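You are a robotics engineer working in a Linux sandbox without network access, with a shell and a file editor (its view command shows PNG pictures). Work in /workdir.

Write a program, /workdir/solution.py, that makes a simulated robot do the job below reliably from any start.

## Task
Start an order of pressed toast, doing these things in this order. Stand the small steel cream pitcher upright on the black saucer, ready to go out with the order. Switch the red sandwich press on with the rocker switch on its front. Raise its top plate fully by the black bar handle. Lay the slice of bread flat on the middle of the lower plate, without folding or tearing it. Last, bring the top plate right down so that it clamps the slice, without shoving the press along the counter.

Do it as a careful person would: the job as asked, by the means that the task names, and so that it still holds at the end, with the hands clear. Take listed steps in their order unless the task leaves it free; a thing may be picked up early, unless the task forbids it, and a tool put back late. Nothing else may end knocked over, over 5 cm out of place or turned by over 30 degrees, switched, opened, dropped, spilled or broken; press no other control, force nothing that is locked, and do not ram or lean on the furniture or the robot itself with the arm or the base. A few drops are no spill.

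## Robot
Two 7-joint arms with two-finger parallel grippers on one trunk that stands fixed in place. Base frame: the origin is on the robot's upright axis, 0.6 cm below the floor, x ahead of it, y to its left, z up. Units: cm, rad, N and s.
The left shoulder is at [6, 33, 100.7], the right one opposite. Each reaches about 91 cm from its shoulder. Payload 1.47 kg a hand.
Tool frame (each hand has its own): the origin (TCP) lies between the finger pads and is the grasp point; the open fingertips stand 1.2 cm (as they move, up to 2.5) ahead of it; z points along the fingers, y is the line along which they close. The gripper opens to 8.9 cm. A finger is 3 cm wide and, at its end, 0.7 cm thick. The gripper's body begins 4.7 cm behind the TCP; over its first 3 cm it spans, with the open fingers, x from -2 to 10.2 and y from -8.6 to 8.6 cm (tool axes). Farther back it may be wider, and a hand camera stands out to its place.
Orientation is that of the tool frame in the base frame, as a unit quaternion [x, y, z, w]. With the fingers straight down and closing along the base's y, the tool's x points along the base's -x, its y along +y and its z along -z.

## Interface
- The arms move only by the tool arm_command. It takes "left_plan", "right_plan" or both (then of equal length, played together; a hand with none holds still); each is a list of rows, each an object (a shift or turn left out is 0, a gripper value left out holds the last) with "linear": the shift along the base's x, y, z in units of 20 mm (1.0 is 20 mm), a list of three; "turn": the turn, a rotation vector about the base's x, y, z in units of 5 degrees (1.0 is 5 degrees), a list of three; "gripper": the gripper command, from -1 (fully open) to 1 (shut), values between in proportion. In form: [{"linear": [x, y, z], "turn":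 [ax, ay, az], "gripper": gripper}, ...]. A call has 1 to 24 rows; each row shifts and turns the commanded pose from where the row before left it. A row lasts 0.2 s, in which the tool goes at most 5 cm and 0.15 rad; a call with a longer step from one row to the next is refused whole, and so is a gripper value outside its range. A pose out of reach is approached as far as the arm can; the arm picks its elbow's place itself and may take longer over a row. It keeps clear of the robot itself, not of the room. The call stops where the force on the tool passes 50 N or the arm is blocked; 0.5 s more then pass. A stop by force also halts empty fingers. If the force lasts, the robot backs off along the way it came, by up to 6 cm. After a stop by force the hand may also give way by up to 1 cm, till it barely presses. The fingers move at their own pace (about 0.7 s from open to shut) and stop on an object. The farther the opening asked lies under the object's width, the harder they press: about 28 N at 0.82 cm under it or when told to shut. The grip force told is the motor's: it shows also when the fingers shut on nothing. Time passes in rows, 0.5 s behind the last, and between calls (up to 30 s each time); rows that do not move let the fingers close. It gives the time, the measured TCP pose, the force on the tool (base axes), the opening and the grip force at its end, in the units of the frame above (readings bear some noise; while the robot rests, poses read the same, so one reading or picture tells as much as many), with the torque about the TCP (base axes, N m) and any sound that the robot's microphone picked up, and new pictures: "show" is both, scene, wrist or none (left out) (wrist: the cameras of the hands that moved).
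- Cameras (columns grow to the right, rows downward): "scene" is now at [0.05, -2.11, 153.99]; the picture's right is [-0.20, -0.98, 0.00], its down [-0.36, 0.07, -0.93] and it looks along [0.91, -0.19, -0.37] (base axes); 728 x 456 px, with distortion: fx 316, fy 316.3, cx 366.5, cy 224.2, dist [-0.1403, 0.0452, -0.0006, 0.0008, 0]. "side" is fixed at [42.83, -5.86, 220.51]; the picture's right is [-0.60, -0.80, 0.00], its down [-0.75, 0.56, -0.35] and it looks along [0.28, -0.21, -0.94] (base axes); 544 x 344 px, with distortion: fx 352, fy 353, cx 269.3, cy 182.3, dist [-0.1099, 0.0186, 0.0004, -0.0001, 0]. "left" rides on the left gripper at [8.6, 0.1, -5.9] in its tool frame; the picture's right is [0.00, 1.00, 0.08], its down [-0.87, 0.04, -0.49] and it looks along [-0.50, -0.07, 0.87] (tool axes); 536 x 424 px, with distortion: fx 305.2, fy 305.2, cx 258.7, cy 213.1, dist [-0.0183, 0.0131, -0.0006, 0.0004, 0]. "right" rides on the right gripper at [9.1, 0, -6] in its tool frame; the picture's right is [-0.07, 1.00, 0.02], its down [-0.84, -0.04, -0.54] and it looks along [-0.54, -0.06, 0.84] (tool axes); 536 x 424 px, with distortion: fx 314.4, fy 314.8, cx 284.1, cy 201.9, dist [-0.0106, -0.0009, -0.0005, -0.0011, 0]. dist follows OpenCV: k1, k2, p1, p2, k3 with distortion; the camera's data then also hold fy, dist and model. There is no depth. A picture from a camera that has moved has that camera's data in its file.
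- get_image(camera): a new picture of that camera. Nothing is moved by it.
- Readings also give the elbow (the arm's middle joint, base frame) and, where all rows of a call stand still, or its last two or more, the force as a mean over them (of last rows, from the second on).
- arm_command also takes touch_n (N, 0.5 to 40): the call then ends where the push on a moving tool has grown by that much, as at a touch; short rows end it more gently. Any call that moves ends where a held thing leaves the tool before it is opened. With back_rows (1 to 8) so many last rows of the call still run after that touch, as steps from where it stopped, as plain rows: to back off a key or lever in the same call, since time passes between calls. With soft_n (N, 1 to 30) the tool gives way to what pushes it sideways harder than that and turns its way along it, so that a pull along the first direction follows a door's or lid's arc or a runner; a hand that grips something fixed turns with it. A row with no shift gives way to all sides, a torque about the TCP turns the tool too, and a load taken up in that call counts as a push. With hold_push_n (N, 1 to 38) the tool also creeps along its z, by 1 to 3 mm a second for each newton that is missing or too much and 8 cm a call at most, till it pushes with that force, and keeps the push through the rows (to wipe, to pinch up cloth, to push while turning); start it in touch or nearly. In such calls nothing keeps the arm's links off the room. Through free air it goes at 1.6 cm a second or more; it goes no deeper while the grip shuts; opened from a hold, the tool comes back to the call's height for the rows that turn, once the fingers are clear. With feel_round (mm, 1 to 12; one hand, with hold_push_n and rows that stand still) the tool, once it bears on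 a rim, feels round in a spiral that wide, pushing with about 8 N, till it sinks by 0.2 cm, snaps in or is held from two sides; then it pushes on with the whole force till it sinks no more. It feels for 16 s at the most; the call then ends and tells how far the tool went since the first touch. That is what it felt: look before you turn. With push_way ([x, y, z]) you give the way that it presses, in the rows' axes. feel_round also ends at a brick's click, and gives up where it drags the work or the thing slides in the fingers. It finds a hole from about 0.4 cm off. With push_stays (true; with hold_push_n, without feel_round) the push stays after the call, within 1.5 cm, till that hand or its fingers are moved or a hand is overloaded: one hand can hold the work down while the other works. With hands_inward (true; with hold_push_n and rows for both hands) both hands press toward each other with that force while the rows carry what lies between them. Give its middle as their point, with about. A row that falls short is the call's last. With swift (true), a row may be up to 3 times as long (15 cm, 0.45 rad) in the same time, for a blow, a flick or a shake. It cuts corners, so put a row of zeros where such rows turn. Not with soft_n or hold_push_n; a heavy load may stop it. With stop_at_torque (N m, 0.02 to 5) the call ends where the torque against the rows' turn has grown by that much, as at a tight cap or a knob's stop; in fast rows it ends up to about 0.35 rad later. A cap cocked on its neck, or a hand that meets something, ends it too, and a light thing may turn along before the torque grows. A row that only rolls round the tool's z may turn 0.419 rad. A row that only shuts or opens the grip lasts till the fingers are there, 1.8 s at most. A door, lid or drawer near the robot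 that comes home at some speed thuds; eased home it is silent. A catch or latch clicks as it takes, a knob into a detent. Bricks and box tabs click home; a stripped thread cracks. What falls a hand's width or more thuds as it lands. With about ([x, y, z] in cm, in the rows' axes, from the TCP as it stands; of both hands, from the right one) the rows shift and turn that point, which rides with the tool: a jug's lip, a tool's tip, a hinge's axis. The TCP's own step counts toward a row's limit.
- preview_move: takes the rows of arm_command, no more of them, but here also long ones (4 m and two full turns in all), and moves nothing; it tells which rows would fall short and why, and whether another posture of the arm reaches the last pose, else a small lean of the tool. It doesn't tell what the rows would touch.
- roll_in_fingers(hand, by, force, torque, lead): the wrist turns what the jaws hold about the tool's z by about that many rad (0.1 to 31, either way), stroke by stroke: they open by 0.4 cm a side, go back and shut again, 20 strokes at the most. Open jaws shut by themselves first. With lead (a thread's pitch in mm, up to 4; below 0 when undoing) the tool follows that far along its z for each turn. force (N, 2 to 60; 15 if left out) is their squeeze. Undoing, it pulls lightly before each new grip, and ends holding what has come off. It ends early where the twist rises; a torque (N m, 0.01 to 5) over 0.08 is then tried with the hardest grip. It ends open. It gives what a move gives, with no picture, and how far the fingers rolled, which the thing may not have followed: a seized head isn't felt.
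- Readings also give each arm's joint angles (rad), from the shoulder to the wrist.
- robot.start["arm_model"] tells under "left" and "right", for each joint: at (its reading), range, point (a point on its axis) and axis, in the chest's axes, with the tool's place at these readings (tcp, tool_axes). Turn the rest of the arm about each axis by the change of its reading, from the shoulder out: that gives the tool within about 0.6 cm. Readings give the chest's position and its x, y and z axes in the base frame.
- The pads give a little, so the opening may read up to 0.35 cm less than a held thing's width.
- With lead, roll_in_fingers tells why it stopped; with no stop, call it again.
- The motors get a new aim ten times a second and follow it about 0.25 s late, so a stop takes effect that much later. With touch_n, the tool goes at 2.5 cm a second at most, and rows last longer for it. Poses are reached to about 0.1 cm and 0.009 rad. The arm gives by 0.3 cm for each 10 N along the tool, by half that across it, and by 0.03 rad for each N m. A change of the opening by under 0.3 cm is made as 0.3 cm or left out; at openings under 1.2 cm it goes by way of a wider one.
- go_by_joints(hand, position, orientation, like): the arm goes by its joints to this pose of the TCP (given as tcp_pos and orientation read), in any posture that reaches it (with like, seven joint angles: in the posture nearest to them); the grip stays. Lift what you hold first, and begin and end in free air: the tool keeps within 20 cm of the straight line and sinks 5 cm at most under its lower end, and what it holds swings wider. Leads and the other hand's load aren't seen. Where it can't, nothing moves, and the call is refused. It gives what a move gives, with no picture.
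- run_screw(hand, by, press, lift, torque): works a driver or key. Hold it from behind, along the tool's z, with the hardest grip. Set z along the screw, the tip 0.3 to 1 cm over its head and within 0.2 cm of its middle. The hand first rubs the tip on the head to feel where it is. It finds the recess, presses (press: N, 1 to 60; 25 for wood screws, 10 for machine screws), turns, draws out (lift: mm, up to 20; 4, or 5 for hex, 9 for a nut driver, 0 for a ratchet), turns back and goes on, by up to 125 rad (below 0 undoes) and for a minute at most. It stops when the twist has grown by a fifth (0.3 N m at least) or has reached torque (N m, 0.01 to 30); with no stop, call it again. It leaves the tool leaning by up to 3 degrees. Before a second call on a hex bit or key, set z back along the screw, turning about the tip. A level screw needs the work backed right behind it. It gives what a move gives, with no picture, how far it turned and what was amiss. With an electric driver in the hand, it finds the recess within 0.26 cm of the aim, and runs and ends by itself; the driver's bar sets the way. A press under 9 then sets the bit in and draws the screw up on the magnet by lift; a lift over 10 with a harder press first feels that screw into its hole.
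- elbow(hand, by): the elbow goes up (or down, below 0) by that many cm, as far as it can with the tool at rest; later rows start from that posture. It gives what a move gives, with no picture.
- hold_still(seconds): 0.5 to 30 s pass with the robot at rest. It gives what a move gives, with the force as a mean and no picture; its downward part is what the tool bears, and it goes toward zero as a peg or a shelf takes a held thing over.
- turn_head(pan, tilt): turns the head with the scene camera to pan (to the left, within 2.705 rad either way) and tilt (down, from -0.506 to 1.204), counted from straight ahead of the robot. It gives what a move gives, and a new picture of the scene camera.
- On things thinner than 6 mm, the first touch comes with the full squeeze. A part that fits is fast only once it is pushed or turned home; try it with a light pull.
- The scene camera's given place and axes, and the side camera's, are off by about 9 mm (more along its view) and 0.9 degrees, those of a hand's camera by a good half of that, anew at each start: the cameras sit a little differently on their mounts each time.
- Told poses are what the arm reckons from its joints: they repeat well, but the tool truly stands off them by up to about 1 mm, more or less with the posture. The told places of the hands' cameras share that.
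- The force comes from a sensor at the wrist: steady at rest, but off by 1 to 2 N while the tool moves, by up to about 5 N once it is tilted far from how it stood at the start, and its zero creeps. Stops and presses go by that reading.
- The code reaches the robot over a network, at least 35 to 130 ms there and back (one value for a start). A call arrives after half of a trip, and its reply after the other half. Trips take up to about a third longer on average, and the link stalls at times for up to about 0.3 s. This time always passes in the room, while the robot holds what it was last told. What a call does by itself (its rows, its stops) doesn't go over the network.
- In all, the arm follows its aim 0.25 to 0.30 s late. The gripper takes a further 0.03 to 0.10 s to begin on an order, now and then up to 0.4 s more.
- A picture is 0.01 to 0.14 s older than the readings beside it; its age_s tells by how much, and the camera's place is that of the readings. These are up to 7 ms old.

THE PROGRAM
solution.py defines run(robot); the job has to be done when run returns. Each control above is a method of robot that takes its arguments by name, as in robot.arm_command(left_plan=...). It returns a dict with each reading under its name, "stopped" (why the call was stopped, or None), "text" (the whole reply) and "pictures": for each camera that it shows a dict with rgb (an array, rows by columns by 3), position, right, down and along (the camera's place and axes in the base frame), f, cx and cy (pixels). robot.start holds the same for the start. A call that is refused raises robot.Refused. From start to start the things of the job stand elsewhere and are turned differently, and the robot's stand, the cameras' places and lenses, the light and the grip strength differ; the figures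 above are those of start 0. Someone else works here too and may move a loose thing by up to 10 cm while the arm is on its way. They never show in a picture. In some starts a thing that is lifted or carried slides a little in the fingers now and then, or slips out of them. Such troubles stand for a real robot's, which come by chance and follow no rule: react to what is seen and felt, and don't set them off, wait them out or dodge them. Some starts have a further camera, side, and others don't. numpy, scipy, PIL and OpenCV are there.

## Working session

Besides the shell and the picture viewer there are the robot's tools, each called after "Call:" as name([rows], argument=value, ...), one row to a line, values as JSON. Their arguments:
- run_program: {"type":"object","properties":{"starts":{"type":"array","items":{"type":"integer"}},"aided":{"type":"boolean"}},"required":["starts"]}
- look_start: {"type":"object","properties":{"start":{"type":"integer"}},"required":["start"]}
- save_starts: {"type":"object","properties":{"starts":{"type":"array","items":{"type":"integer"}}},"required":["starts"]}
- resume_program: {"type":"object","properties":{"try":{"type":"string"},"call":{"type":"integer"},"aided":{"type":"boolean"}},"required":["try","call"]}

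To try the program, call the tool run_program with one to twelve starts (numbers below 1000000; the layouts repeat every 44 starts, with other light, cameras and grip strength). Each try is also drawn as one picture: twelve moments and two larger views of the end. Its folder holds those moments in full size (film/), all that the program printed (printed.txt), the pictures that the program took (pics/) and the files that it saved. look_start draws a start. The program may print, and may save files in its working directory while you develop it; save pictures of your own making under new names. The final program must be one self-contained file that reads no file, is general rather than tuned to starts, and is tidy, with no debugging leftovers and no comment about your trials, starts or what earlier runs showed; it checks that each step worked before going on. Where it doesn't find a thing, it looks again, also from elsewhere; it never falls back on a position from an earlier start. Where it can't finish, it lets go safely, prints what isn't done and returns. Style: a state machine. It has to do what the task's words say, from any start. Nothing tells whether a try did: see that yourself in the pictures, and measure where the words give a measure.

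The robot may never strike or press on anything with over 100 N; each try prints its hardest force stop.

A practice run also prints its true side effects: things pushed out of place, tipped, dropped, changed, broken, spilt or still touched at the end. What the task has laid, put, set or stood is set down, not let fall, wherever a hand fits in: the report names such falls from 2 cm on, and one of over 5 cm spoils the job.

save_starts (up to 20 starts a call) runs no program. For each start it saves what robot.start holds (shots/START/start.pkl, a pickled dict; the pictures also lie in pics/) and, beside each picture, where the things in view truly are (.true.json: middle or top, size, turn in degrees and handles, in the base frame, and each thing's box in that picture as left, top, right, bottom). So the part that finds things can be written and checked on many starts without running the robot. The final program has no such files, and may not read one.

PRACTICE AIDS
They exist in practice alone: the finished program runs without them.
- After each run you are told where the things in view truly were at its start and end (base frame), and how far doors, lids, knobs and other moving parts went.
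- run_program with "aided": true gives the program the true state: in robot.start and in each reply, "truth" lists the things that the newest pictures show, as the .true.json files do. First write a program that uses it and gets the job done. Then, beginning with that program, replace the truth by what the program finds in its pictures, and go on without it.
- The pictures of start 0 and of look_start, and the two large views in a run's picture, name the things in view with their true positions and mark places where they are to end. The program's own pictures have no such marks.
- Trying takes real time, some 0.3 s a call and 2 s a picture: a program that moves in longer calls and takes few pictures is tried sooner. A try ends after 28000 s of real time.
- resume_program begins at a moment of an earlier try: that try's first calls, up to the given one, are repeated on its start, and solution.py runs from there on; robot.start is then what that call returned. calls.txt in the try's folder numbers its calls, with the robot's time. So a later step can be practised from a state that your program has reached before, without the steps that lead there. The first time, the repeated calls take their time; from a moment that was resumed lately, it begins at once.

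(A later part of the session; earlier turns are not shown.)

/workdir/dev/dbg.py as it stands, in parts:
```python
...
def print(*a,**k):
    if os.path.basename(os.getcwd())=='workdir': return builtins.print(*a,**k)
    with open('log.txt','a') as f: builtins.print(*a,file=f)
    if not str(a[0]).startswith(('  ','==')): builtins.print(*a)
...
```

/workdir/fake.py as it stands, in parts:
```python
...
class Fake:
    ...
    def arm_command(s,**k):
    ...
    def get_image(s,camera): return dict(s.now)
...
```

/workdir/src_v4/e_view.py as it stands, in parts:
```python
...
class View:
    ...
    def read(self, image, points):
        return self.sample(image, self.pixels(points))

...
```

View /workdir/runs/073_start529/film.png

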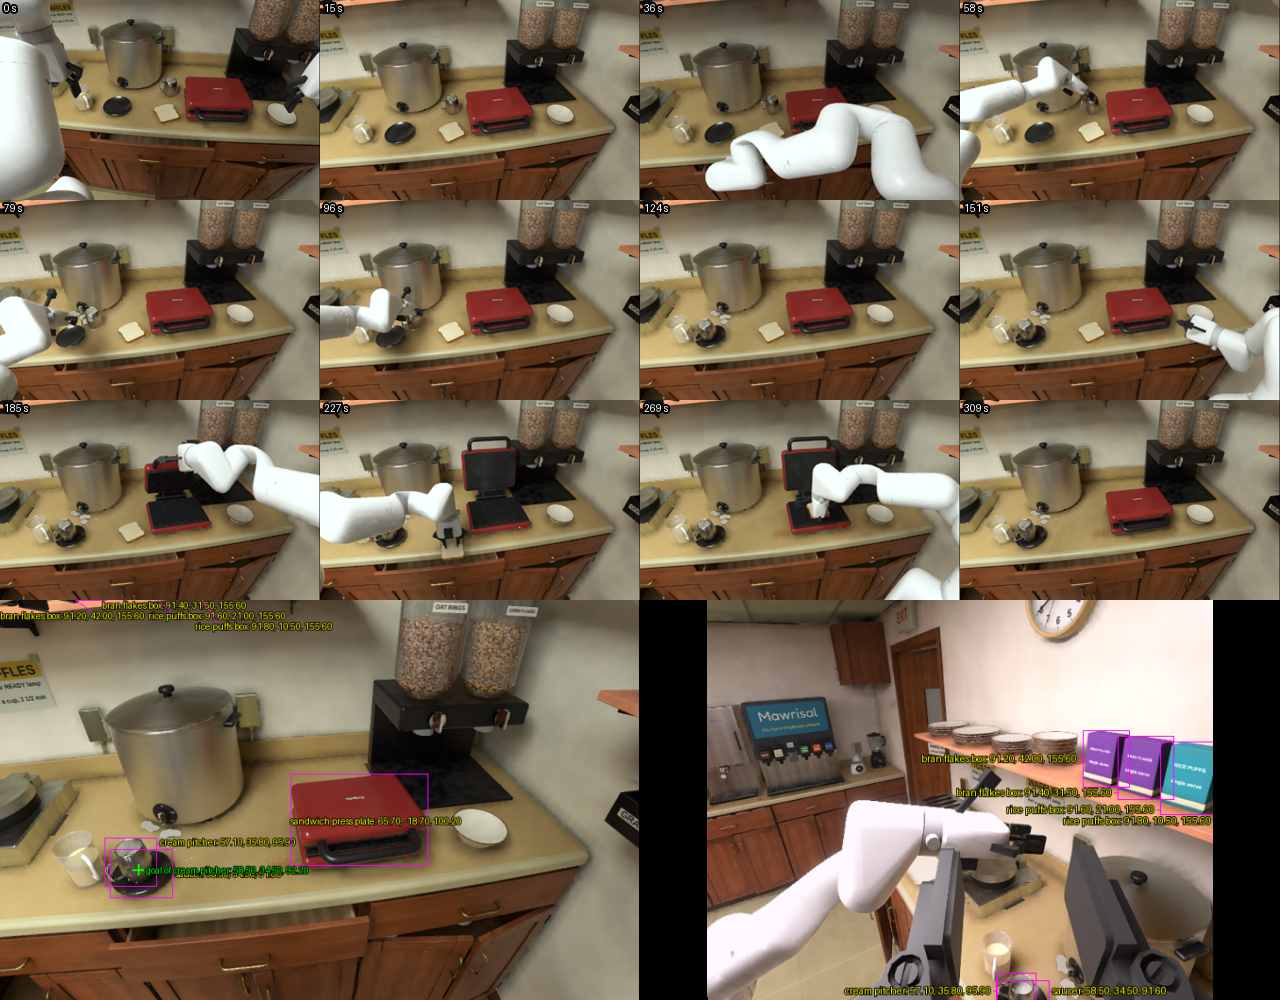

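```bash
cd /workdir && ls runs/073_start529/pics | head -40; ls runs/073_start529/film; grep -n "def \|^class " src/h_job.py src/g_eyes.py src/d_body.py
```

```text
000_left.json
000_left.png
000_right.json
000_right.png
000_scene.json
000_scene.png
000_side.json
000_side.png
001_scene.json
001_scene.png
009_scene.json
009_scene.png
012_right.json
012_right.png
027_right.json
027_right.png
035_left.json
035_left.png
042_left.json
042_left.png
050_left.json
050_left.png
056_left.json
056_left.png
062_left.json
062_left.png
067_left.json
067_left.png
076_left.json
076_left.png
080_left.json
080_left.png
087_right.json
087_right.png
102_right.json
102_right.png
108_scene.json
108_scene.png
111_right.json
111_right.png
00_0s.png
01_15s.png
02_36s.png
03_58s.png
04_79s.png
05_96s.png
06_124s.png
07_151s.png
08_185s.png
09_227s.png
10_269s.png
11_309s.png
src/h_job.py:14:def by_lower_tip(tip, heading, pitch, roll, opening):
src/h_job.py:20:def letting_go(tip, heading, roll):
src/h_job.py:28:def by_bar(press, side, low, high, roll, skew, short, angle):
src/h_job.py:37:def apart(a, b):
src/h_job.py:41:def around(place, far, step):
src/h_job.py:45:class Job:
src/h_job.py:53:    def __init__(self, robot):
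src/h_job.py:62:    def run(self):
src/h_job.py:83:    def attempt(self, state, otherwise):
src/h_job.py:94:    def stand_back(self):
src/h_job.py:99:    def overview(self):
src/h_job.py:107:    def see_press(self):
src/h_job.py:117:    def seek(self, name, find, enough):
src/h_job.py:125:    def look_at(self, target, distance, hands=HANDS, blind=lambda eye: False):
src/h_job.py:138:    def miss(self, view, name):
src/h_job.py:142:    def beside_press(self, depth, along, step):
src/h_job.py:147:    def find_obstacles(self, view):
src/h_job.py:154:    def find_bowl(self, view):
src/h_job.py:159:    def find_saucer(self, view, spots=None):
src/h_job.py:164:    def find_pitcher(self, view, spots=None):
src/h_job.py:174:    def find_bread(self, view, spots=None):
src/h_job.py:182:    def over_plate(self, points):
src/h_job.py:185:    def find_press_again(self, view, raised):
src/h_job.py:190:    def find_press_below(self, view):
src/h_job.py:197:    def measure_press(self, height_known=True):
src/h_job.py:206:    def lamp_hidden(self):
src/h_job.py:214:    def see_plate(self):
src/h_job.py:231:    def survey(self):
src/h_job.py:249:    def align(self):
src/h_job.py:268:    def feel_counter(self):
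src/h_job.py:299:    def touch(self, hand, way, far, step=0.17):
src/h_job.py:308:    def check_pitcher(self):
src/h_job.py:329:    def pitcher_ways(self):
src/h_job.py:348:    def move_pitcher(self):
src/h_job.py:379:    def set_down(self, hand):
src/h_job.py:386:    def land_on_saucer(self, hand, back):
src/h_job.py:404:    def check_hold(self, hand, least, most):
src/h_job.py:408:    def reach_to_push(self, spots, heading, sink=0.0, blind=lambda eye: False):
src/h_job.py:427:    def check_press(self):
src/h_job.py:440:    def shift_press(self):
src/h_job.py:459:    def switch_on(self):
src/h_job.py:474:    def push_rocker(self, hand, position, axes):
src/h_job.py:487:    def check_lamp(self):
src/h_job.py:495:    def check_raised(self):
src/h_job.py:508:    def raised_bar(self):
src/h_job.py:511:    def overreach(self, nearer):
src/h_job.py:516:    def draw_press(self):
src/h_job.py:525:    def bar_ways(self, end, sides=BAR_SIDES):
src/h_job.py:542:    def holding_bar(self, end, sides=BAR_SIDES):
src/h_job.py:555:    def bar_angle(self, hand, grasp):
src/h_job.py:558:    def swing(self, hand, grasp, end):
src/h_job.py:574:    def swing_plate(self, end):
src/h_job.py:588:    def raise_plate(self):
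src/h_job.py:593:    def check_slice(self):
src/h_job.py:616:    def overhangs(self, bread):
src/h_job.py:623:    def slide(self, goals, forward):
src/h_job.py:628:        def poses_for(start, goal, heading, pitch):
src/h_job.py:656:    def gap_round(self, crust):
src/h_job.py:661:    def carry_ways(self, bread):
src/h_job.py:696:    def slide_to_edge(self):
src/h_job.py:714:    def lay_slice(self):
src/h_job.py:735:    def scoop(self, hand, poses):
src/h_job.py:745:    def pinch(self, hand, pose):
src/h_job.py:757:    def lift_slice(self, hand, poses):
src/h_job.py:770:    def ease_down(self, hand, poses):
src/h_job.py:775:    def put_slice_down(self, hand, poses):
src/h_job.py:782:    def centre_slice(self):
src/h_job.py:786:    def lower_plate(self):
src/h_job.py:790:    def check_lowered(self):
src/h_job.py:799:def run(robot):
src/g_eyes.py:1:class Eyes:
src/g_eyes.py:4:    def __init__(self, body):
src/g_eyes.py:9:    def correct(self, view):
src/g_eyes.py:13:    def hide_arm(self, view, hand, margin):
src/g_eyes.py:17:    def head(self, toward=None):
src/g_eyes.py:29:    def hand(self, hand, empty=True):
src/d_body.py:3:class Trouble(Exception):
src/d_body.py:7:class Body:
src/d_body.py:12:    def __init__(self, robot):
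src/d_body.py:26:    def call(self, control, **arguments):
src/d_body.py:32:    def pose(self, hand):
src/d_body.py:35:    def joints(self, hand):
src/d_body.py:38:    def opening(self, hand):
src/d_body.py:41:    def force(self, hand):
src/d_body.py:44:    def squeeze(self, hand):
src/d_body.py:47:    def glide(self, hand, poses, step=3.0, swing=0.12, opening=None, lag=1.5, **options):
src/d_body.py:70:    def move(self, hand, poses, **options):
src/d_body.py:76:    def shun(self):
src/d_body.py:81:    def give_up(self, reason):
src/d_body.py:85:    def shifted(self, hand, shift):
src/d_body.py:88:    def grip(self, hand, opening):
src/d_body.py:91:    def own_parts(self, hand):
src/d_body.py:101:    def strain(self, hand, q, opening, solids, touched=()):
src/d_body.py:118:    def hand_room(self, hand, q, solids):
src/d_body.py:123:    def plan(self, ways, stages, hands=HANDS):
src/d_body.py:153:    def choose(self, ways, stages, hands=HANDS):
src/d_body.py:173:    def park(self, solids):
src/d_body.py:181:    def settle(self, hand, solids, eye, sights):
src/d_body.py:200:    def can_go(self, hand, poses, stages):
src/d_body.py:205:    def rehearse(self, hand, q, index, positions, axes, stages):
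src/d_body.py:231:    def route(self, hand, goal, solids, first=()):
src/d_body.py:237:        def clear(a, b, margin=1.5):
src/d_body.py:269:    def travel(self, hand, goal, solids, pose=None, detours=2):
```

```bash
cd /workdir && sed -n 305,407p src/h_job.py; python -c "
from PIL import Image
n=['035_left','042_left','050_left','056_left','062_left','067_left','076_left','080_left']
im=Image.new('RGB',(536*3,424*3))
for i,k in enumerate(n): im.paste(Image.open('runs/073_start529/pics/%s.png'%k),(536*(i%3),424*(i//3)))
im.paste(Image.open('runs/073_start529/film/04_79s.png').crop((0,150,268,362)).resize((536,424)),(1072,848))
im.save('pics/m.png')"
```

```text
        tips = position + SHUT_TIPS @ axes.T
        return tips[(tips @ way).argmax()]

    def check_pitcher(self):
        """Measures saucer and pitcher from above; the pitcher has to stand upright in the saucer's middle."""
        kitchen = self.kitchen
        if kitchen.saucer.score < SAUCER_SEEN or kitchen.pitcher.score < PITCHER_SEEN:
            kitchen.saucer = self.seek("saucer", self.find_saucer, SAUCER_SEEN)
            kitchen.pitcher = self.seek("pitcher", self.find_pitcher, PITCHER_SEEN + 0.1)
        middle = (kitchen.saucer.at + kitchen.pitcher.at) / 2
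        view = self.look_at(middle + 5 * UP, 24 + apart(kitchen.saucer, kitchen.pitcher) / 3)
        kitchen.saucer = self.find_saucer(view, around(kitchen.saucer, 11, 0.8))
        kitchen.pitcher = self.find_pitcher(view, around(kitchen.pitcher, 11, 0.5))
        kettle = find_dial(view, kitchen.kettle, kitchen.counter)
        if kettle.clarity > 0.75:
            kitchen.kettle = kettle
        found('saucer',kitchen.saucer); found('pitcher',kitchen.pitcher); print('   dial',kettle,kettle.clarity) #DBG
        if kitchen.saucer.score < SAUCER_SEEN or kitchen.pitcher.score < PITCHER_SEEN:
            self.miss(view, "both pitcher and saucer")
        if apart(kitchen.saucer, kitchen.pitcher) > 1.6:
            return self.move_pitcher
        self.done = 1
        return self.check_press

    def pitcher_ways(self):
        """Ways to take the pitcher beside its ear, draw it out along the press and stand it on the saucer."""
        kitchen, pitcher, saucer, ways = self.kitchen, self.kitchen.pitcher, self.kitchen.saucer, []
        lift = (kitchen.height + CARRIED - pitcher.at[2]) * UP
        out = lift - min(apart(pitcher, saucer) / 4, 6) * kitchen.press.axes[:, 0]
        for aside, pitch, height in itertools.product(range(-90, 91, 6), range(30, 91, 7), (6.6, 7.4, 8.2, 9.0)):
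            axes = tool_frame(kitchen.counter.yaw + aside, pitch)
            start, end = pitcher.at + height * UP, saucer.at + (height + SAUCER_FLOOR) * UP
            back = (10 - height) * UP - 5 * axes[:, 2]
            over = saucer.at + (height + CARRIED) * UP
            stops = (start + back, start, start + lift, start + out, over, end, end + back)
            ear = abs(level(pitcher.yaw) @ axes[:, 1])
            cost = abs(pitch - 45) / 100 + 3 * ear ** 12 + (height - 6.6) ** 2 / 2
            ways.append((cost, [(stop, axes) for stop in stops], None))
            ways[-1]=(*ways[-1][:2],(aside,pitch,height)) #DBG
        solids, others = kitchen.solids(), kitchen.solids(without=("pitcher", "ear"))
        return ways, ([(PITCHER_FREE, solids, ()), (PITCHER_FREE, solids, ("pitcher",))]
                      + [(2 * PITCHER_RIM, others, ())] * 4 + [(PITCHER_FREE, others, ())])

    def move_pitcher(self):
        """Carries the pitcher low over the counter, and sets it down by touch."""
        kitchen, body, pitcher = self.kitchen, self.body, self.kitchen.pitcher
        hand, (above, at, raised, out, over, _, _), _ = body.choose(*self.pitcher_ways())
        seen = self.find_pitcher(self.eyes.hand(hand), around(pitcher, 3, 0.4))
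        found('pitcher',seen) #DBG
        if seen.score < PITCHER_SEEN or apart(seen, pitcher) > 0.9:
            raise Trouble("the pitcher is not where it was")
        if abs(wrap(seen.yaw - pitcher.yaw)) > 15 and seen.clarity > pitcher.clarity:
            kitchen.pitcher = seen
            return self.move_pitcher
        if body.glide(hand, [at], step=0.5, touch_n=5):
            body.glide(hand, [above])
            body.give_up("the hand met something on the way to the pitcher")
        body.grip(hand, PITCHER_HELD)
        try:
            self.check_hold(hand, 5.8, 7.8)
            body.move(hand, [raised, out, over], step=1.2)
            self.check_hold(hand, 5.8, 7.8)
            if not self.land_on_saucer(hand, above[0] - at[0]):
                body.move(hand, [over, out, raised], step=1.2)
                raise Trouble("the saucer is not where it was")
        except Trouble:
            self.set_down(hand)
            raise
        finally:
            pitcher.at = np.r_[body.pose(hand)[0][:2], kitchen.height + SAUCER_FLOOR]
            body.grip(hand, PITCHER_FREE)
            body.glide(hand, body.shifted(hand, above[0] - at[0]), step=1.2)
        return self.check_pitcher

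    def set_down(self, hand):
        """Lowers the pitcher, if it is still held, till it stands; gives how far that was."""
        body, height = self.body, self.body.pose(hand)[0][2]
        if body.opening(hand) > 5.8:
            body.glide(hand, body.shifted(hand, -(CARRIED + 0.5) * UP), step=0.2, touch_n=3)
        return height - body.pose(hand)[0][2]

    def land_on_saucer(self, hand, back):
        """Follows the saucer if it shows elsewhere, and sets the pitcher down; tells whether it landed on it."""
        kitchen, body, saucer = self.kitchen, self.body, self.kitchen.saucer
        view = self.eyes.hand(hand, empty=False)
        view.hide(saucer.at + (CARRIED + np.array([2.5, 5, 7.5]))[:, None] * UP, [4.2] * 3)
        seen = self.find_saucer(view, around(saucer, 11, 0.8))
        found('saucer',seen) #DBG
        there = seen.score > 0.15 and apart(seen, saucer) < 1.0
        if seen.score > 0.3 and not there:
            kitchen.saucer, shift = seen, seen.at - saucer.at
            poses = [body.shifted(hand, way)[0] for way in (shift, shift - CARRIED * UP, shift - CARRIED * UP + back)]
            if not body.can_go(hand, poses, [(PITCHER_FREE, kitchen.solids(without=("pitcher", "ear")), ())] * 4):
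                return False
            body.move(hand, poses[:1], step=1.2)
        sunk=self.set_down(hand); print('   sunk',round(sunk-(CARRIED - SAUCER_FLOOR),2)) #DBG
        return sunk < CARRIED - SAUCER_FLOOR / 2 or there #DBG
        return self.set_down(hand) < CARRIED - SAUCER_FLOOR / 2 or there

    def check_hold(self, hand, least, most):
        if not least < self.body.opening(hand) < most:
            raise Trouble("the fingers do not hold what they should")
```

View /workdir/pics/m.png

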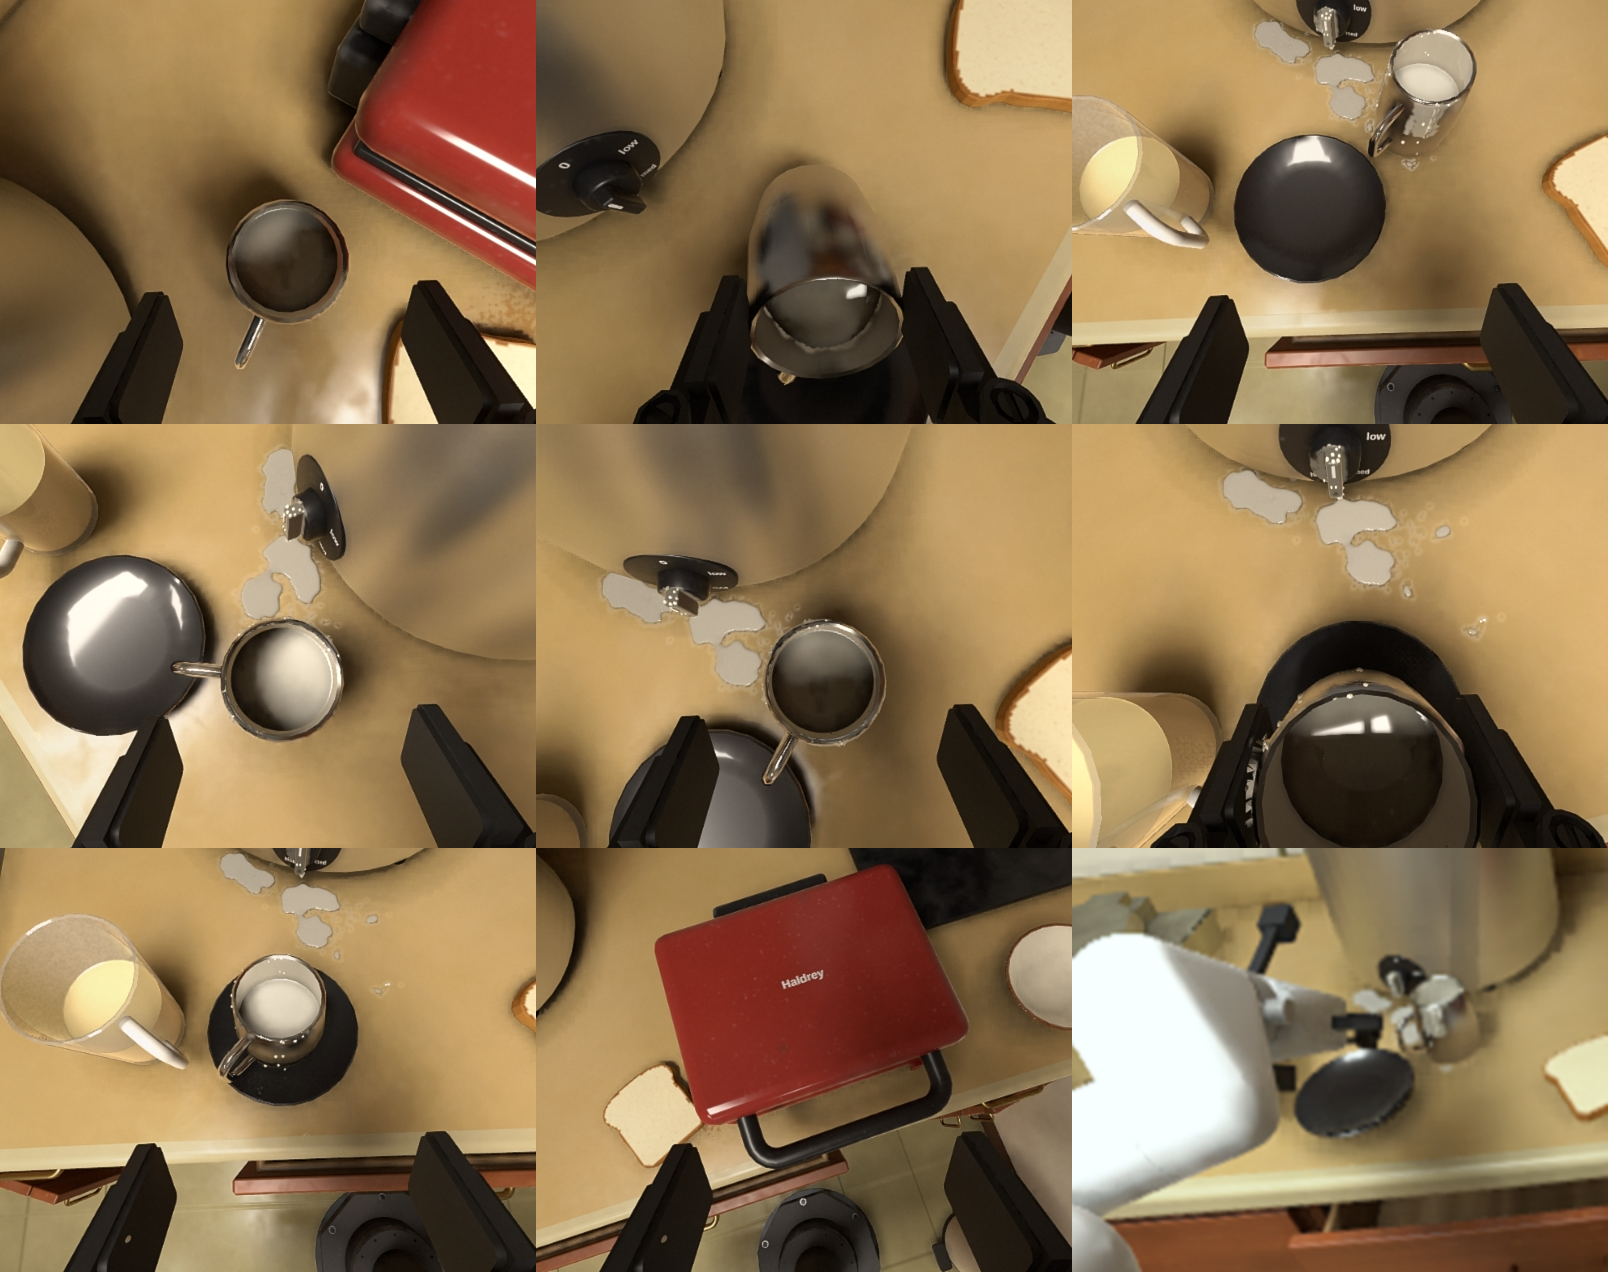

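```bash
cd /workdir && cat > solution.py <<'E'
import numpy as np
def run(robot):
    s = robot.start
    for k in ("t","left_tcp_pos","left_orientation","left_opening","left_grip_force","left_wrist_force","left_wrist_torque","stopped"):
        print(k, s.get(k))
    r = robot.get_image(camera="left")
    for t in r.get("truth", []):
        if 'pitcher' in str(t.get('name')) or 'saucer' in str(t.get('name')): print(t)
E
cat runs/073_start529/pics/035_left.json | head -c 600; echo; cat runs/073_start529/pics/042_left.json | head -c 600; echo; cat runs/073_start529/pics/067_left.json | head -c 600; grep -n "PITCHER_\|CARRIED" src/*.py | grep " = " | head; sed -n 45,90p src/d_body.py
```

```text
{"position": [75.9, 3.99, 114.64], "right": [-0.8169, -0.5759, -0.0298], "down": [-0.5657, 0.8103, -0.1534], "along": [0.1126, -0.1085, -0.9877], "f": 286.0, "cx": 272.5, "cy": 209.7, "fy": 285.6, "dist": [0.0272, -0.0104, 0.0013, -0.0002, 0], "model": "radial", "age_s": 0.034}
{"position": [62.99, 28.02, 112.45], "right": [-0.8169, -0.576, -0.0288], "down": [-0.5658, 0.8102, -0.153], "along": [0.1115, -0.1087, -0.9878], "f": 286.0, "cx": 272.5, "cy": 209.7, "fy": 285.6, "dist": [0.0272, -0.0104, 0.0013, -0.0002, 0], "model": "radial", "age_s": 0.049}
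{"position": [61.7, 34.17, 112.4], "right": [-0.2244, -0.9742, -0.024], "down": [-0.9622, 0.2254, -0.1529], "along": [0.1544, -0.0112, -0.9879], "f": 286.0, "cx": 272.5, "cy": 209.7, "fy": 285.6, "dist": [0.0272, -0.0104, 0.0013, -0.0002, 0], "model": "radial", "age_s": 0.033}src/c_world.py:3:PITCHER_RIM, PITCHER_HEIGHT = 3.2, 9.0
src/c_world.py:118:            solids["pitcher"] = drum(self.pitcher.at, PITCHER_RIM + 0.2, 0, PITCHER_HEIGHT)
src/f_find.py:51:    rim = outline(view, place, [ring(PITCHER_RIM - 0.1, PITCHER_HEIGHT)], 48)
src/f_find.py:165:    ray = pitcher.at + PITCHER_HEIGHT * UP - view.at
src/f_find.py:181:    body = drum(pitcher.at, PITCHER_RIM + 0.4, 0, PITCHER_HEIGHT + 0.3)
src/h_job.py:5:PITCHER_FREE, PITCHER_HELD, CARRIED = 8.5, 5.2, SAUCER_HEIGHT + 2.1
src/h_job.py:8:SAUCER_SEEN, PITCHER_SEEN, SLICE_SEEN = 0.35, 0.42, 0.72
src/h_job.py:313:            kitchen.pitcher = self.seek("pitcher", self.find_pitcher, PITCHER_SEEN + 0.1)
src/h_job.py:332:        lift = (kitchen.height + CARRIED - pitcher.at[2]) * UP
src/h_job.py:338:            over = saucer.at + (height + CARRIED) * UP
        return self.now[hand + "_grip_force"]

    def glide(self, hand, poses, step=3.0, swing=0.12, opening=None, lag=1.5, **options):
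        """Goes through the poses in rows of at most that step and swing; tells why it stopped, if it did."""
        way = [self.aim[hand]]
        for pose in poses:
            way += between(way[-1], pose, step, swing)
        rows = [{"linear": ((b[0] - a[0]) / 2).tolist(), "turn": (np.degrees(rotvec(b[1] @ a[1].T)) / 5).tolist()}
                for a, b in zip(way, way[1:])]
        if opening not in (None, self.asked[hand]):
            rows[0]["gripper"], self.asked[hand] = float(1 - 2 * opening / OPEN), opening
        for first in range(0, len(rows), 24):
            part = rows[first:first + 24]
            stopped = self.call("arm_command", **{hand + "_plan": part}, **options)["stopped"]
            if stopped:
                self.aim[hand], self.asked[hand] = self.pose(hand), None
                return stopped
        self.aim[hand] = way[-1]
        if np.linalg.norm(self.aim[hand][0] - self.pose(hand)[0]) > lag:
            self.aim[hand] = self.pose(hand)
            return "the hand fell short"
        if "hold_push_n" in options:
            self.aim[hand] = (self.pose(hand)[0], way[-1][1])
        return None

    def move(self, hand, poses, **options):
        """A glide that has to get to its end."""
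        stopped = self.glide(hand, poses, **options)
        if stopped:
            self.give_up(stopped)

    def shun(self):
        """Other ways are preferred to the chosen one from now on."""
        self.shunned += self.chosen
        self.chosen = []

    def give_up(self, reason):
        self.shun()
        raise Trouble(reason)

    def shifted(self, hand, shift):
        return [(self.aim[hand][0] + shift, self.aim[hand][1])]

    def grip(self, hand, opening):
        self.glide(hand, [self.aim[hand]], opening=opening)
```

Call:
resume_program(try="073_start529", call=28, aided=true)

```text
start 529: the program ran to its end; ended at 63 s after 1 calls; force stops 0; side effects: cream pitcher is still touched; picture: runs/074_start529/film.png
truly, at the start (base frame, cm): 
truly, at the end (base frame, cm): cream pitcher middle [75.2, 5.8, 95.0], turned 101.0 degrees; saucer middle [60.6, 30.7, 91.6], turned -6.0 degrees; sandwich press plate middle [65.7, -18.7, 99.8], turned to -0.0 degrees (shut 0.0, open 100.0); slice of bread middle [58.9, 5.2, 91.2]; sandwich press middle [68.0, -18.5, 93.9], turned -87.0 degrees; soup kettle heat dial middle [75.3, 32.1, 95.7], turned to 210.0 degrees (shut 210.0, open 0.0); soup drawer middle [59.1, 11.4, 75.2], slid to 4.54 (shut 0.0, open 34.0); soup kettle middle [92.3, 27.9, 105.5], turned -104.0 degrees; soup kettle lid middle [92.3, 27.9, 123.0], turned -104.0 degrees
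truly, parts that move: sandwich press switch turns from -7 (shut) to 7 (open) degrees: -7 at the start, -7 to -7 on the way, -7 at the end; sandwich press plate turns from 0 (shut) to 100 (open) degrees: -0 at the start, -0 to -0 on the way, -0 at the end; sugar pourer lid turns from 0 (shut) to 100 (open) degrees: -0 at the start, -0 to -0 on the way, -0 at the end; grape bin lid turns from 0 (shut) to 85 (open) degrees: 11.2 at the start, 11.2 to 11.2 on the way, 11.2 at the end; berry bin lid turns from 0 (shut) to 85 (open) degrees: -0 at the start, -0 to -0 on the way, -0 at the end; sugar pourer lid turns from 0 (shut) to 100 (open) degrees: -0 at the start, -0 to -0 on the way, -0 at the end; oat ring knob turns from 0 (shut) to 300 (open) degrees: 0 at the start, 0 to 0 on the way, 0 at the end; soup drawer slides from 0 (shut) to 340 (open) mm: 45.4 at the start, 45.4 to 45.4 on the way, 45.4 at the end
t 62.8
left_tcp_pos [75.76, 3.85, 98.01]
left_orientation [0.845, -0.418, 0.299, 0.147]
left_opening 6.75
left_grip_force 27.7
left_wrist_force [-0.7, -0.7, 0.1]
left_wrist_torque [0.05, 0.02, 0.01]
stopped None
{'name': 'cream pitcher', 'centre': [75.2, 5.8, 95.0], 'size': [10.7, 7.6, 9.0], 'yaw': 101.0, 'tilt': 0, 'foot_top_z': [90.5, 99.5], 'handles': [[74.3, 10.5, 95.7]]}
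{'name': 'saucer', 'centre': [60.6, 30.7, 91.6], 'size': [14.4, 14.4, 2.1], 'yaw': -6.0, 'tilt': 0, 'foot_top_z': [90.5, 92.7]}
```

Call:
resume_program(try="073_start529", call=29, aided=true)

```text
start 529: the program ran to its end; ended at 68 s after 1 calls; force stops 0; side effects: cream pitcher is still touched; picture: runs/075_start529/film.png
truly, at the start (base frame, cm): 
truly, at the end (base frame, cm): cream pitcher middle [64.1, 21.1, 99.2], turned 101.0 degrees; saucer middle [60.6, 30.7, 91.6], turned -6.0 degrees; sandwich press plate middle [65.7, -18.7, 99.8], turned to -0.0 degrees (shut 0.0, open 100.0); slice of bread middle [58.9, 5.2, 91.2]; soup kettle heat dial middle [75.3, 32.1, 95.7], turned to 210.0 degrees (shut 210.0, open 0.0); soup drawer middle [59.1, 11.4, 75.2], slid to 4.54 (shut 0.0, open 34.0); soup kettle middle [92.3, 27.9, 105.5], turned -104.0 degrees; batter cup middle [58.7, 47.3, 96.0], turned -131.0 degrees; soup kettle lid middle [92.3, 27.9, 123.0], turned -104.0 degrees; sandwich press middle [68.0, -18.5, 93.9], turned -87.0 degrees
truly, parts that move: sandwich press plate turns from 0 (shut) to 100 (open) degrees: -0 at the start, -0 to -0 on the way, -0 at the end; soup kettle heat dial turns from 210 (shut) to 0 (open) degrees: 210 at the start, 210 to 210 on the way, 210 at the end; soup drawer slides from 0 (shut) to 340 (open) mm: 45.4 at the start, 45.4 to 45.4 on the way, 45.4 at the end
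t 68.3
left_tcp_pos [64.65, 19.18, 102.2]
left_orientation [0.845, -0.417, 0.3, 0.147]
left_opening 6.75
left_grip_force 28.0
left_wrist_force [0.2, -0.5, -2.7]
left_wrist_torque [0.07, 0.02, 0.02]
stopped None
{'name': 'cream pitcher', 'centre': [64.1, 21.1, 99.2], 'size': [10.7, 7.6, 9.0], 'yaw': 101.0, 'tilt': 0, 'foot_top_z': [94.7, 103.7], 'handles': [[63.2, 25.8, 99.8]]}
{'name': 'saucer', 'centre': [60.6, 30.7, 91.6], 'size': [14.4, 14.4, 2.1], 'yaw': -6.0, 'tilt': 0, 'foot_top_z': [90.5, 92.7]}
```

Call:
resume_program(try="073_start529", call=30, aided=true)

```text
start 529: the program ran to its end; ended at 72 s after 1 calls; force stops 0; side effects: cream pitcher is still touched; picture: runs/076_start529/film.png
truly, at the start (base frame, cm): 
truly, at the end (base frame, cm): cream pitcher middle [60.5, 32.3, 99.1], turned 101.0 degrees; saucer middle [60.6, 30.7, 91.6], turned -6.0 degrees; sandwich press plate middle [65.7, -18.7, 99.8], turned to -0.0 degrees (shut 0.0, open 100.0); slice of bread middle [58.9, 5.2, 91.2]; soup kettle heat dial middle [75.3, 32.1, 95.7], turned to 210.0 degrees (shut 210.0, open 0.0); batter cup middle [58.7, 47.3, 96.0], turned -131.0 degrees; soup kettle middle [92.3, 27.9, 105.5], turned -104.0 degrees; soup drawer middle [59.1, 11.4, 75.2], slid to 4.54 (shut 0.0, open 34.0); soup kettle lid middle [92.3, 27.9, 123.0], turned -104.0 degrees
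truly, parts that move: sandwich press plate turns from 0 (shut) to 100 (open) degrees: -0 at the start, -0 to -0 on the way, -0 at the end; soup kettle heat dial turns from 210 (shut) to 0 (open) degrees: 210 at the start, 210 to 210 on the way, 210 at the end; soup drawer slides from 0 (shut) to 340 (open) mm: 45.4 at the start, 45.4 to 45.4 on the way, 45.4 at the end
t 71.7
left_tcp_pos [60.98, 30.36, 102.15]
left_orientation [0.845, -0.418, 0.3, 0.148]
left_opening 6.75
left_grip_force 28.0
left_wrist_force [0.1, -0.3, -3.0]
left_wrist_torque [0.01, 0.0, 0.01]
stopped None
{'name': 'cream pitcher', 'centre': [60.5, 32.3, 99.1], 'size': [10.7, 7.6, 9.0], 'yaw': 101.0, 'tilt': 0, 'foot_top_z': [94.6, 103.6], 'handles': [[59.6, 37.0, 99.8]]}
{'name': 'saucer', 'centre': [60.6, 30.7, 91.6], 'size': [14.4, 14.4, 2.1], 'yaw': -6.0, 'tilt': 0, 'foot_top_z': [90.5, 92.7]}
```

```bash
cd /workdir && cp final_v2.py solution.py && grep -H "sunk" runs/*/log.txt | awk '{print $1,$NF}' | sed 's/runs\///; s/\/log.txt://' | tr '\n' ';' | fold -w 200 | head -30; echo; grep -H "do not hold\|saucer is not where\|left the\|slip" runs/*/printed.txt | cut -c1-170 | tail -40
```

```text
019_start0 -0.33;019_start15 0.0;019_start17 -0.08;019_start5 -0.78;019_start57 -0.49;019_start6 -0.0;019_start60 -0.05;019_start7 -0.48;022_start0 -0.35;022_start15 0.03;022_start16 -0.42;022_start19
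 -0.2;022_start5 -0.02;022_start57 -0.36;022_start6 -0.02;022_start7 -0.44;029_start0 -0.44;029_start16 -0.13;029_start2 -0.25;029_start3 -0.6;029_start4 -0.01;029_start57 -0.33;029_start6 -0.02;029_s
tart7 -0.37;032_start10 -0.65;032_start11 -0.11;032_start12 -0.04;032_start14 -0.11;032_start16 -0.01;032_start18 -0.37;032_start5 -0.09;032_start6 -0.1;032_start8 -0.02;032_start9 -0.16;034_start1 -0
.09;034_start15 0.01;034_start17 -0.09;034_start19 -0.03;034_start44 -0.3;034_start47 -0.19;034_start51 -0.08;034_start54 -0.12;034_start62 -0.46;037_start10 -0.87;037_start13 -0.07;037_start18 -0.43;
037_start44 -0.46;037_start46 -0.1;037_start48 -0.07;037_start50 -0.52;037_start60 -0.48;038_start104 -0.07;038_start20 0.04;038_start21 -0.1;038_start23 -0.32;038_start24 -0.36;038_start25 -0.06;038_
start26 -0.11;038_start27 -0.15;038_start94 -0.66;039_start28 -0.03;039_start29 -0.05;039_start30 -0.09;039_start31 0.06;039_start32 -0.17;039_start33 0.04;039_start67 -0.22;042_start110 -0.01;042_sta
rt112 -0.06;042_start22 0.09;042_start244 -0.11;042_start330 -0.04;042_start418 0.01;042_start66 -0.15;046_start105 -0.48;046_start112 -0.27;046_start119 -0.32;046_start139 -0.45;046_start142 -0.06;04
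6_start143 -0.27;046_start159 -0.63;046_start160 -0.01;046_start164 -0.38;046_start178 -0.04;046_start189 -0.02;047_start105 -0.85;047_start112 -0.06;047_start118 0.04;047_start119 -0.29;047_start138 
-0.17;047_start156 -0.35;047_start201 -0.65;047_start75 -0.07;048_start149 0.02;048_start163 -0.1;048_start182 -0.17;048_start200 -0.7;048_start52 -0.14;048_start63 -0.04;048_start76 -0.03;048_start77
 -0.27;048_start88 -0.08;048_start95 -0.41;049_start182 -0.14;049_start221 -0.08;049_start223 -0.12;049_start224 0.05;049_start225 -0.09;049_start229 -0.09;049_start232 0.02;049_start234 -0.02;049_sta
rt235 -0.0;049_start236 -0.15;049_start238 -0.17;049_start63 -0.08;054_start229 -0.07;054_start235 -0.0;054_start236 -0.08;054_start240 -0.16;054_start241 -0.07;054_start242 -0.05;054_start243 -0.08;0
54_start246 -0.06;054_start249 -0.02;054_start273 -0.18;054_start275 -0.12;054_start279 -0.02;055_start308 -0.1;055_start310 -0.07;055_start315 -0.24;055_start316 -0.06;055_start318 -0.17;055_start321
 -0.16;055_start325 -0.08;055_start332 -0.41;055_start333 0.03;055_start335 -0.01;055_start336 -0.43;055_start338 -0.08;060_start182 -0.17;060_start335 -0.05;060_start339 -0.11;060_start340 -0.11;060_
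start341 -0.63;060_start358 -0.37;060_start365 -0.14;060_start372 -0.71;060_start379 0.03;061_start105 -0.35;061_start119 -0.19;061_start156 -0.3;061_start163 -0.1;061_start182 -0.16;061_start221 -0.0
8;061_start224 -0.07;061_start358 -0.4;061_start359 -0.37;061_start75 -0.07;062_start156 -0.22;062_start163 -0.0;062_start358 -0.38;062_start400 0.01;062_start405 -0.14;062_start411 0.04;062_start417 
-0.13;062_start424 0.04;065_start443 -0.08;065_start446 0.05;065_start467 -0.68;072_start485 -0.1;072_start489 -0.05;072_start492 -0.48;072_start496 -0.05;072_start499 -0.03;072_start503 0.02;072_star
t506 0.06;072_start513 -0.04;
runs/004_start11/printed.txt: t 12.7 p [51.03, 14.11, 96.41] F [0.0, -0.1, 0.0] w 7.65 g 0.0 stop stopped in row 5 (left hand): the held thing left the tool; the commande
runs/012_start18/printed.txt:lay_slice: stopped in row 5 (right hand): the held thing left the tool; the commanded pose is now the measured one
runs/019_start5/printed.txt:move_pitcher: stopped in row 8 (right hand): the held thing left the tool; the commanded pose is now the measured one
runs/022_start57/printed.txt:lower_plate: the fingers do not hold what they should
runs/022_start57/printed.txt:check_lowered: stopped (right hand): the held thing left the tool; the commanded pose is now the measured one
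runs/022_start57/printed.txt:check_lowered: stopped (right hand): the held thing left the tool; the commanded pose is now the measured one
runs/022_start6/printed.txt:raise_plate: the fingers do not hold what they should
runs/022_start6/printed.txt:raise_plate: the fingers do not hold what they should
runs/029_start16/printed.txt:lay_slice: stopped in row 11 (right hand): the held thing left the tool; the commanded pose is now the measured one
runs/032_start10/printed.txt:lay_slice: stopped in row 10 (right hand): the held thing left the tool; the commanded pose is now the measured one
runs/032_start18/printed.txt:lay_slice: stopped in row 7 (right hand): the held thing left the tool; the commanded pose is now the measured one
runs/034_start44/printed.txt:lower_plate: stopped in row 10 (right hand): the held thing left the tool; the commanded pose is now the measured one
runs/037_start44/printed.txt:lower_plate: stopped in row 8 (right hand): the held thing left the tool; the commanded pose is now the measured one
runs/037_start60/printed.txt:lower_plate: stopped in row 13 (right hand): the held thing left the tool; the commanded pose is now the measured one
runs/042_start244/printed.txt:move_pitcher: stopped in row 6 (right hand): the held thing left the tool; the commanded pose is now the measured one
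runs/046_start164/printed.txt:move_pitcher: stopped in row 7 (left hand): the held thing left the tool; the commanded pose is now the measured one
runs/048_start200/printed.txt:lay_slice: stopped in row 8 (right hand): the held thing left the tool; the commanded pose is now the measured one
runs/048_start52/printed.txt:move_pitcher: stopped in row 7 (right hand): the held thing left the tool; the commanded pose is now the measured one
runs/048_start52/printed.txt:move_pitcher: stopped in row 11 (right hand): the held thing left the tool; the commanded pose is now the measured one
runs/048_start77/printed.txt:move_pitcher: stopped in row 6 (left hand): the held thing left the tool; the commanded pose is now the measured one
runs/049_start235/printed.txt:lay_slice: stopped in row 5 (right hand): the held thing left the tool; the commanded pose is now the measured one
runs/054_start279/printed.txt:move_pitcher: stopped in row 18 (right hand): the held thing left the tool; the commanded pose is now the measured one
runs/060_start372/printed.txt:lower_plate: stopped in row 13 (right hand): the held thing left the tool; the commanded pose is now the measured one
runs/064_start443/printed.txt:lay_slice: stopped in row 7 (right hand): the held thing left the tool; the commanded pose is now the measured one
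runs/064_start446/printed.txt:move_pitcher: stopped in row 11 (right hand): the held thing left the tool; the commanded pose is now the measured one
runs/064_start446/printed.txt:lay_slice: stopped in row 6 (right hand): the held thing left the tool; the commanded pose is now the measured one
runs/064_start467/printed.txt:lay_slice: stopped in row 6 (right hand): the held thing left the tool; the commanded pose is now the measured one
runs/064_start467/printed.txt:lay_slice: stopped in row 8 (right hand): the held thing left the tool; the commanded pose is now the measured one
runs/066_start446/printed.txt:{'t': 333.5, 'stopped': 'stopped in row 6 (right hand): the held thing left the tool; the commanded pose is now the measured one', 'right_tc
runs/072_start513/printed.txt:lay_slice: stopped in row 6 (right hand): the held thing left the tool; the commanded pose is now the measured one
runs/073_start506/printed.txt:lay_slice: stopped in row 9 (right hand): the held thing left the tool; the commanded pose is now the measured one
```

View /workdir/runs/073_start529/pics/042_left.png

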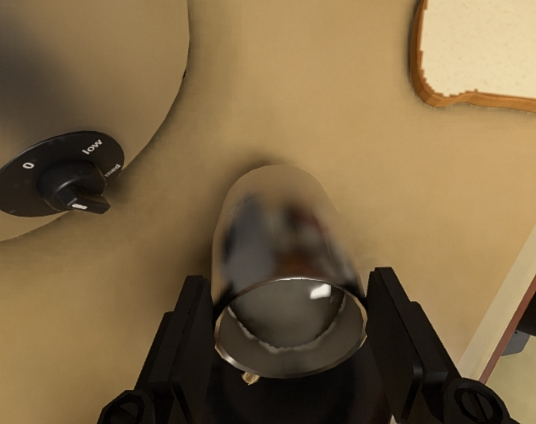

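```bash
cd /workdir && cat > solution.py <<'E'
import numpy as np
def run(robot):
    def go(shift, n, g=None):
        rows = [{"linear": (np.array(shift, float) / n / 2).tolist()} for _ in range(n)]
        if g is not None: rows[0]["gripper"] = 1 - 2 * g / 8.9
        return robot.arm_command(left_plan=rows)
    def tell(name, s):
        r = robot.get_image(camera="left")
        p = [t for t in r["truth"] if t["name"] == "cream pitcher"][0]
        print(name, s["left_tcp_pos"], s["left_opening"], s["left_wrist_force"], s["stopped"], p["centre"], p["tilt"])
    go([0, 0, 3.7], 4)
    tell("grip", go([0, 0, 0], 1, 5.2))
    tell("drag3.6", go([-3.6, 0, 0], 3))
    tell("open", go([0, 0, 0], 1, 8.5))
    tell("rest", go([0, 0, 0], 5))
E
```

```text
(no output)
```

Call:
resume_program(try="073_start529", call=27, aided=true)

```text
start 529: the program ran to its end; ended at 69 s after 9 calls; force stops 0; side effects: none; picture: runs/077_start529/film.png
truly, at the start (base frame, cm): 
truly, at the end (base frame, cm): cream pitcher middle [71.7, 5.7, 95.0], turned 101.0 degrees; saucer middle [60.6, 30.7, 91.6], turned -6.0 degrees; sandwich press plate middle [65.7, -18.7, 99.8], turned to -0.0 degrees (shut 0.0, open 100.0); slice of bread middle [58.9, 5.2, 91.2]; sandwich press middle [68.0, -18.5, 93.9], turned -87.0 degrees; soup kettle heat dial middle [75.3, 32.1, 95.7], turned to 210.0 degrees (shut 210.0, open 0.0); soup drawer middle [59.1, 11.4, 75.2], slid to 4.54 (shut 0.0, open 34.0); soup kettle middle [92.3, 27.9, 105.5], turned -104.0 degrees; soup kettle lid middle [92.3, 27.9, 123.0], turned -104.0 degrees
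truly, parts that move: sandwich press switch turns from -7 (shut) to 7 (open) degrees: -7 at the start, -7 to -7 on the way, -7 at the end; sandwich press plate turns from 0 (shut) to 100 (open) degrees: -0 at the start, -0 to -0 on the way, -0 at the end; sugar pourer lid turns from 0 (shut) to 100 (open) degrees: -0 at the start, -0 to -0 on the way, -0 at the end; grape bin lid turns from 0 (shut) to 85 (open) degrees: 11.2 at the start, 11.2 to 11.2 on the way, 11.2 at the end; berry bin lid turns from 0 (shut) to 85 (open) degrees: -0 at the start, -0 to -0 on the way, -0 at the end; sugar pourer lid turns from 0 (shut) to 100 (open) degrees: -0 at the start, -0 to -0 on the way, -0 at the end; oat ring knob turns from 0 (shut) to 300 (open) degrees: 0 at the start, 0 to 0 on the way, 0 at the end; soup drawer slides from 0 (shut) to 340 (open) mm: 45.4 at the start, 45.4 to 45.4 on the way, 45.4 at the end
grip [75.77, 3.84, 101.67] 5.97 [-0.3, 0.0, 0.0] None [75.3, 5.7, 95.0] 0
drag3.6 [72.23, 3.82, 101.68] 5.97 [0.6, -0.8, -0.1] None [71.7, 5.7, 95.0] 0
open [72.25, 3.82, 101.69] 8.5 [0.2, -0.5, 0.2] None [71.7, 5.7, 95.0] 0
rest [72.24, 3.82, 101.69] 8.5 [0.5, -0.4, -0.1] None [71.7, 5.7, 95.0] 0
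```

```bash
cd /workdir && python - <<'E'
s=open('solution.py').read()
s=s.replace('''    tell("drag3.6", go([-3.6, 0, 0], 3))
''','''    tell("drag8", go([-8, 0, 0], 7))
    tell("drag", go([-2.7, 3.9, 0], 4))
    tell("drag", go([-2.7, 3.9, 0], 4))
''')
open('solution.py','w').write(s)
E
```

```text
(no output)
```

Call:
resume_program(try="073_start529", call=27, aided=true)

```text
start 529: the program ran to its end; ended at 73 s after 13 calls; force stops 0; side effects: none; picture: runs/078_start529/film.png
truly, at the start (base frame, cm): 
truly, at the end (base frame, cm): cream pitcher middle [61.9, 13.5, 95.0], turned 101.0 degrees; saucer middle [60.6, 30.7, 91.6], turned -6.0 degrees; sandwich press plate middle [65.7, -18.7, 99.8], turned to -0.0 degrees (shut 0.0, open 100.0); slice of bread middle [55.0, 6.0, 91.2]; soup kettle heat dial middle [75.3, 32.1, 95.7], turned to 210.0 degrees (shut 210.0, open 0.0); soup drawer middle [59.1, 11.4, 75.2], slid to 4.54 (shut 0.0, open 34.0); sandwich press middle [68.0, -18.5, 93.9], turned -87.0 degrees; soup kettle middle [92.3, 27.9, 105.5], turned -104.0 degrees; batter cup middle [58.7, 47.3, 96.0], turned -131.0 degrees; soup kettle lid middle [92.3, 27.9, 123.0], turned -104.0 degrees
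truly, parts that move: sandwich press plate turns from 0 (shut) to 100 (open) degrees: -0 at the start, -0 to -0 on the way, -0 at the end; soup kettle heat dial turns from 210 (shut) to 0 (open) degrees: 210 at the start, 210 to 210 on the way, 210 at the end; soup drawer slides from 0 (shut) to 340 (open) mm: 45.4 at the start, 45.4 to 45.4 on the way, 45.4 at the end
grip [75.77, 3.84, 101.67] 5.97 [-0.3, 0.0, 0.0] None [75.3, 5.7, 95.0] 0
drag8 [67.81, 3.83, 101.69] 5.97 [1.1, -0.9, -0.4] None [67.3, 5.7, 95.0] 0
drag [65.11, 7.73, 101.69] 5.97 [1.6, -1.1, 1.2] None [64.6, 9.6, 95.0] 0
drag [62.39, 11.61, 101.68] 5.97 [0.5, -0.8, 0.6] None [61.9, 13.5, 95.0] 0
open [62.4, 11.65, 101.65] 8.5 [0.3, -0.4, 0.3] None [61.9, 13.5, 95.0] 0
rest [62.4, 11.64, 101.66] 8.5 [0.3, -0.4, 0.0] None [61.9, 13.5, 95.0] 0
```

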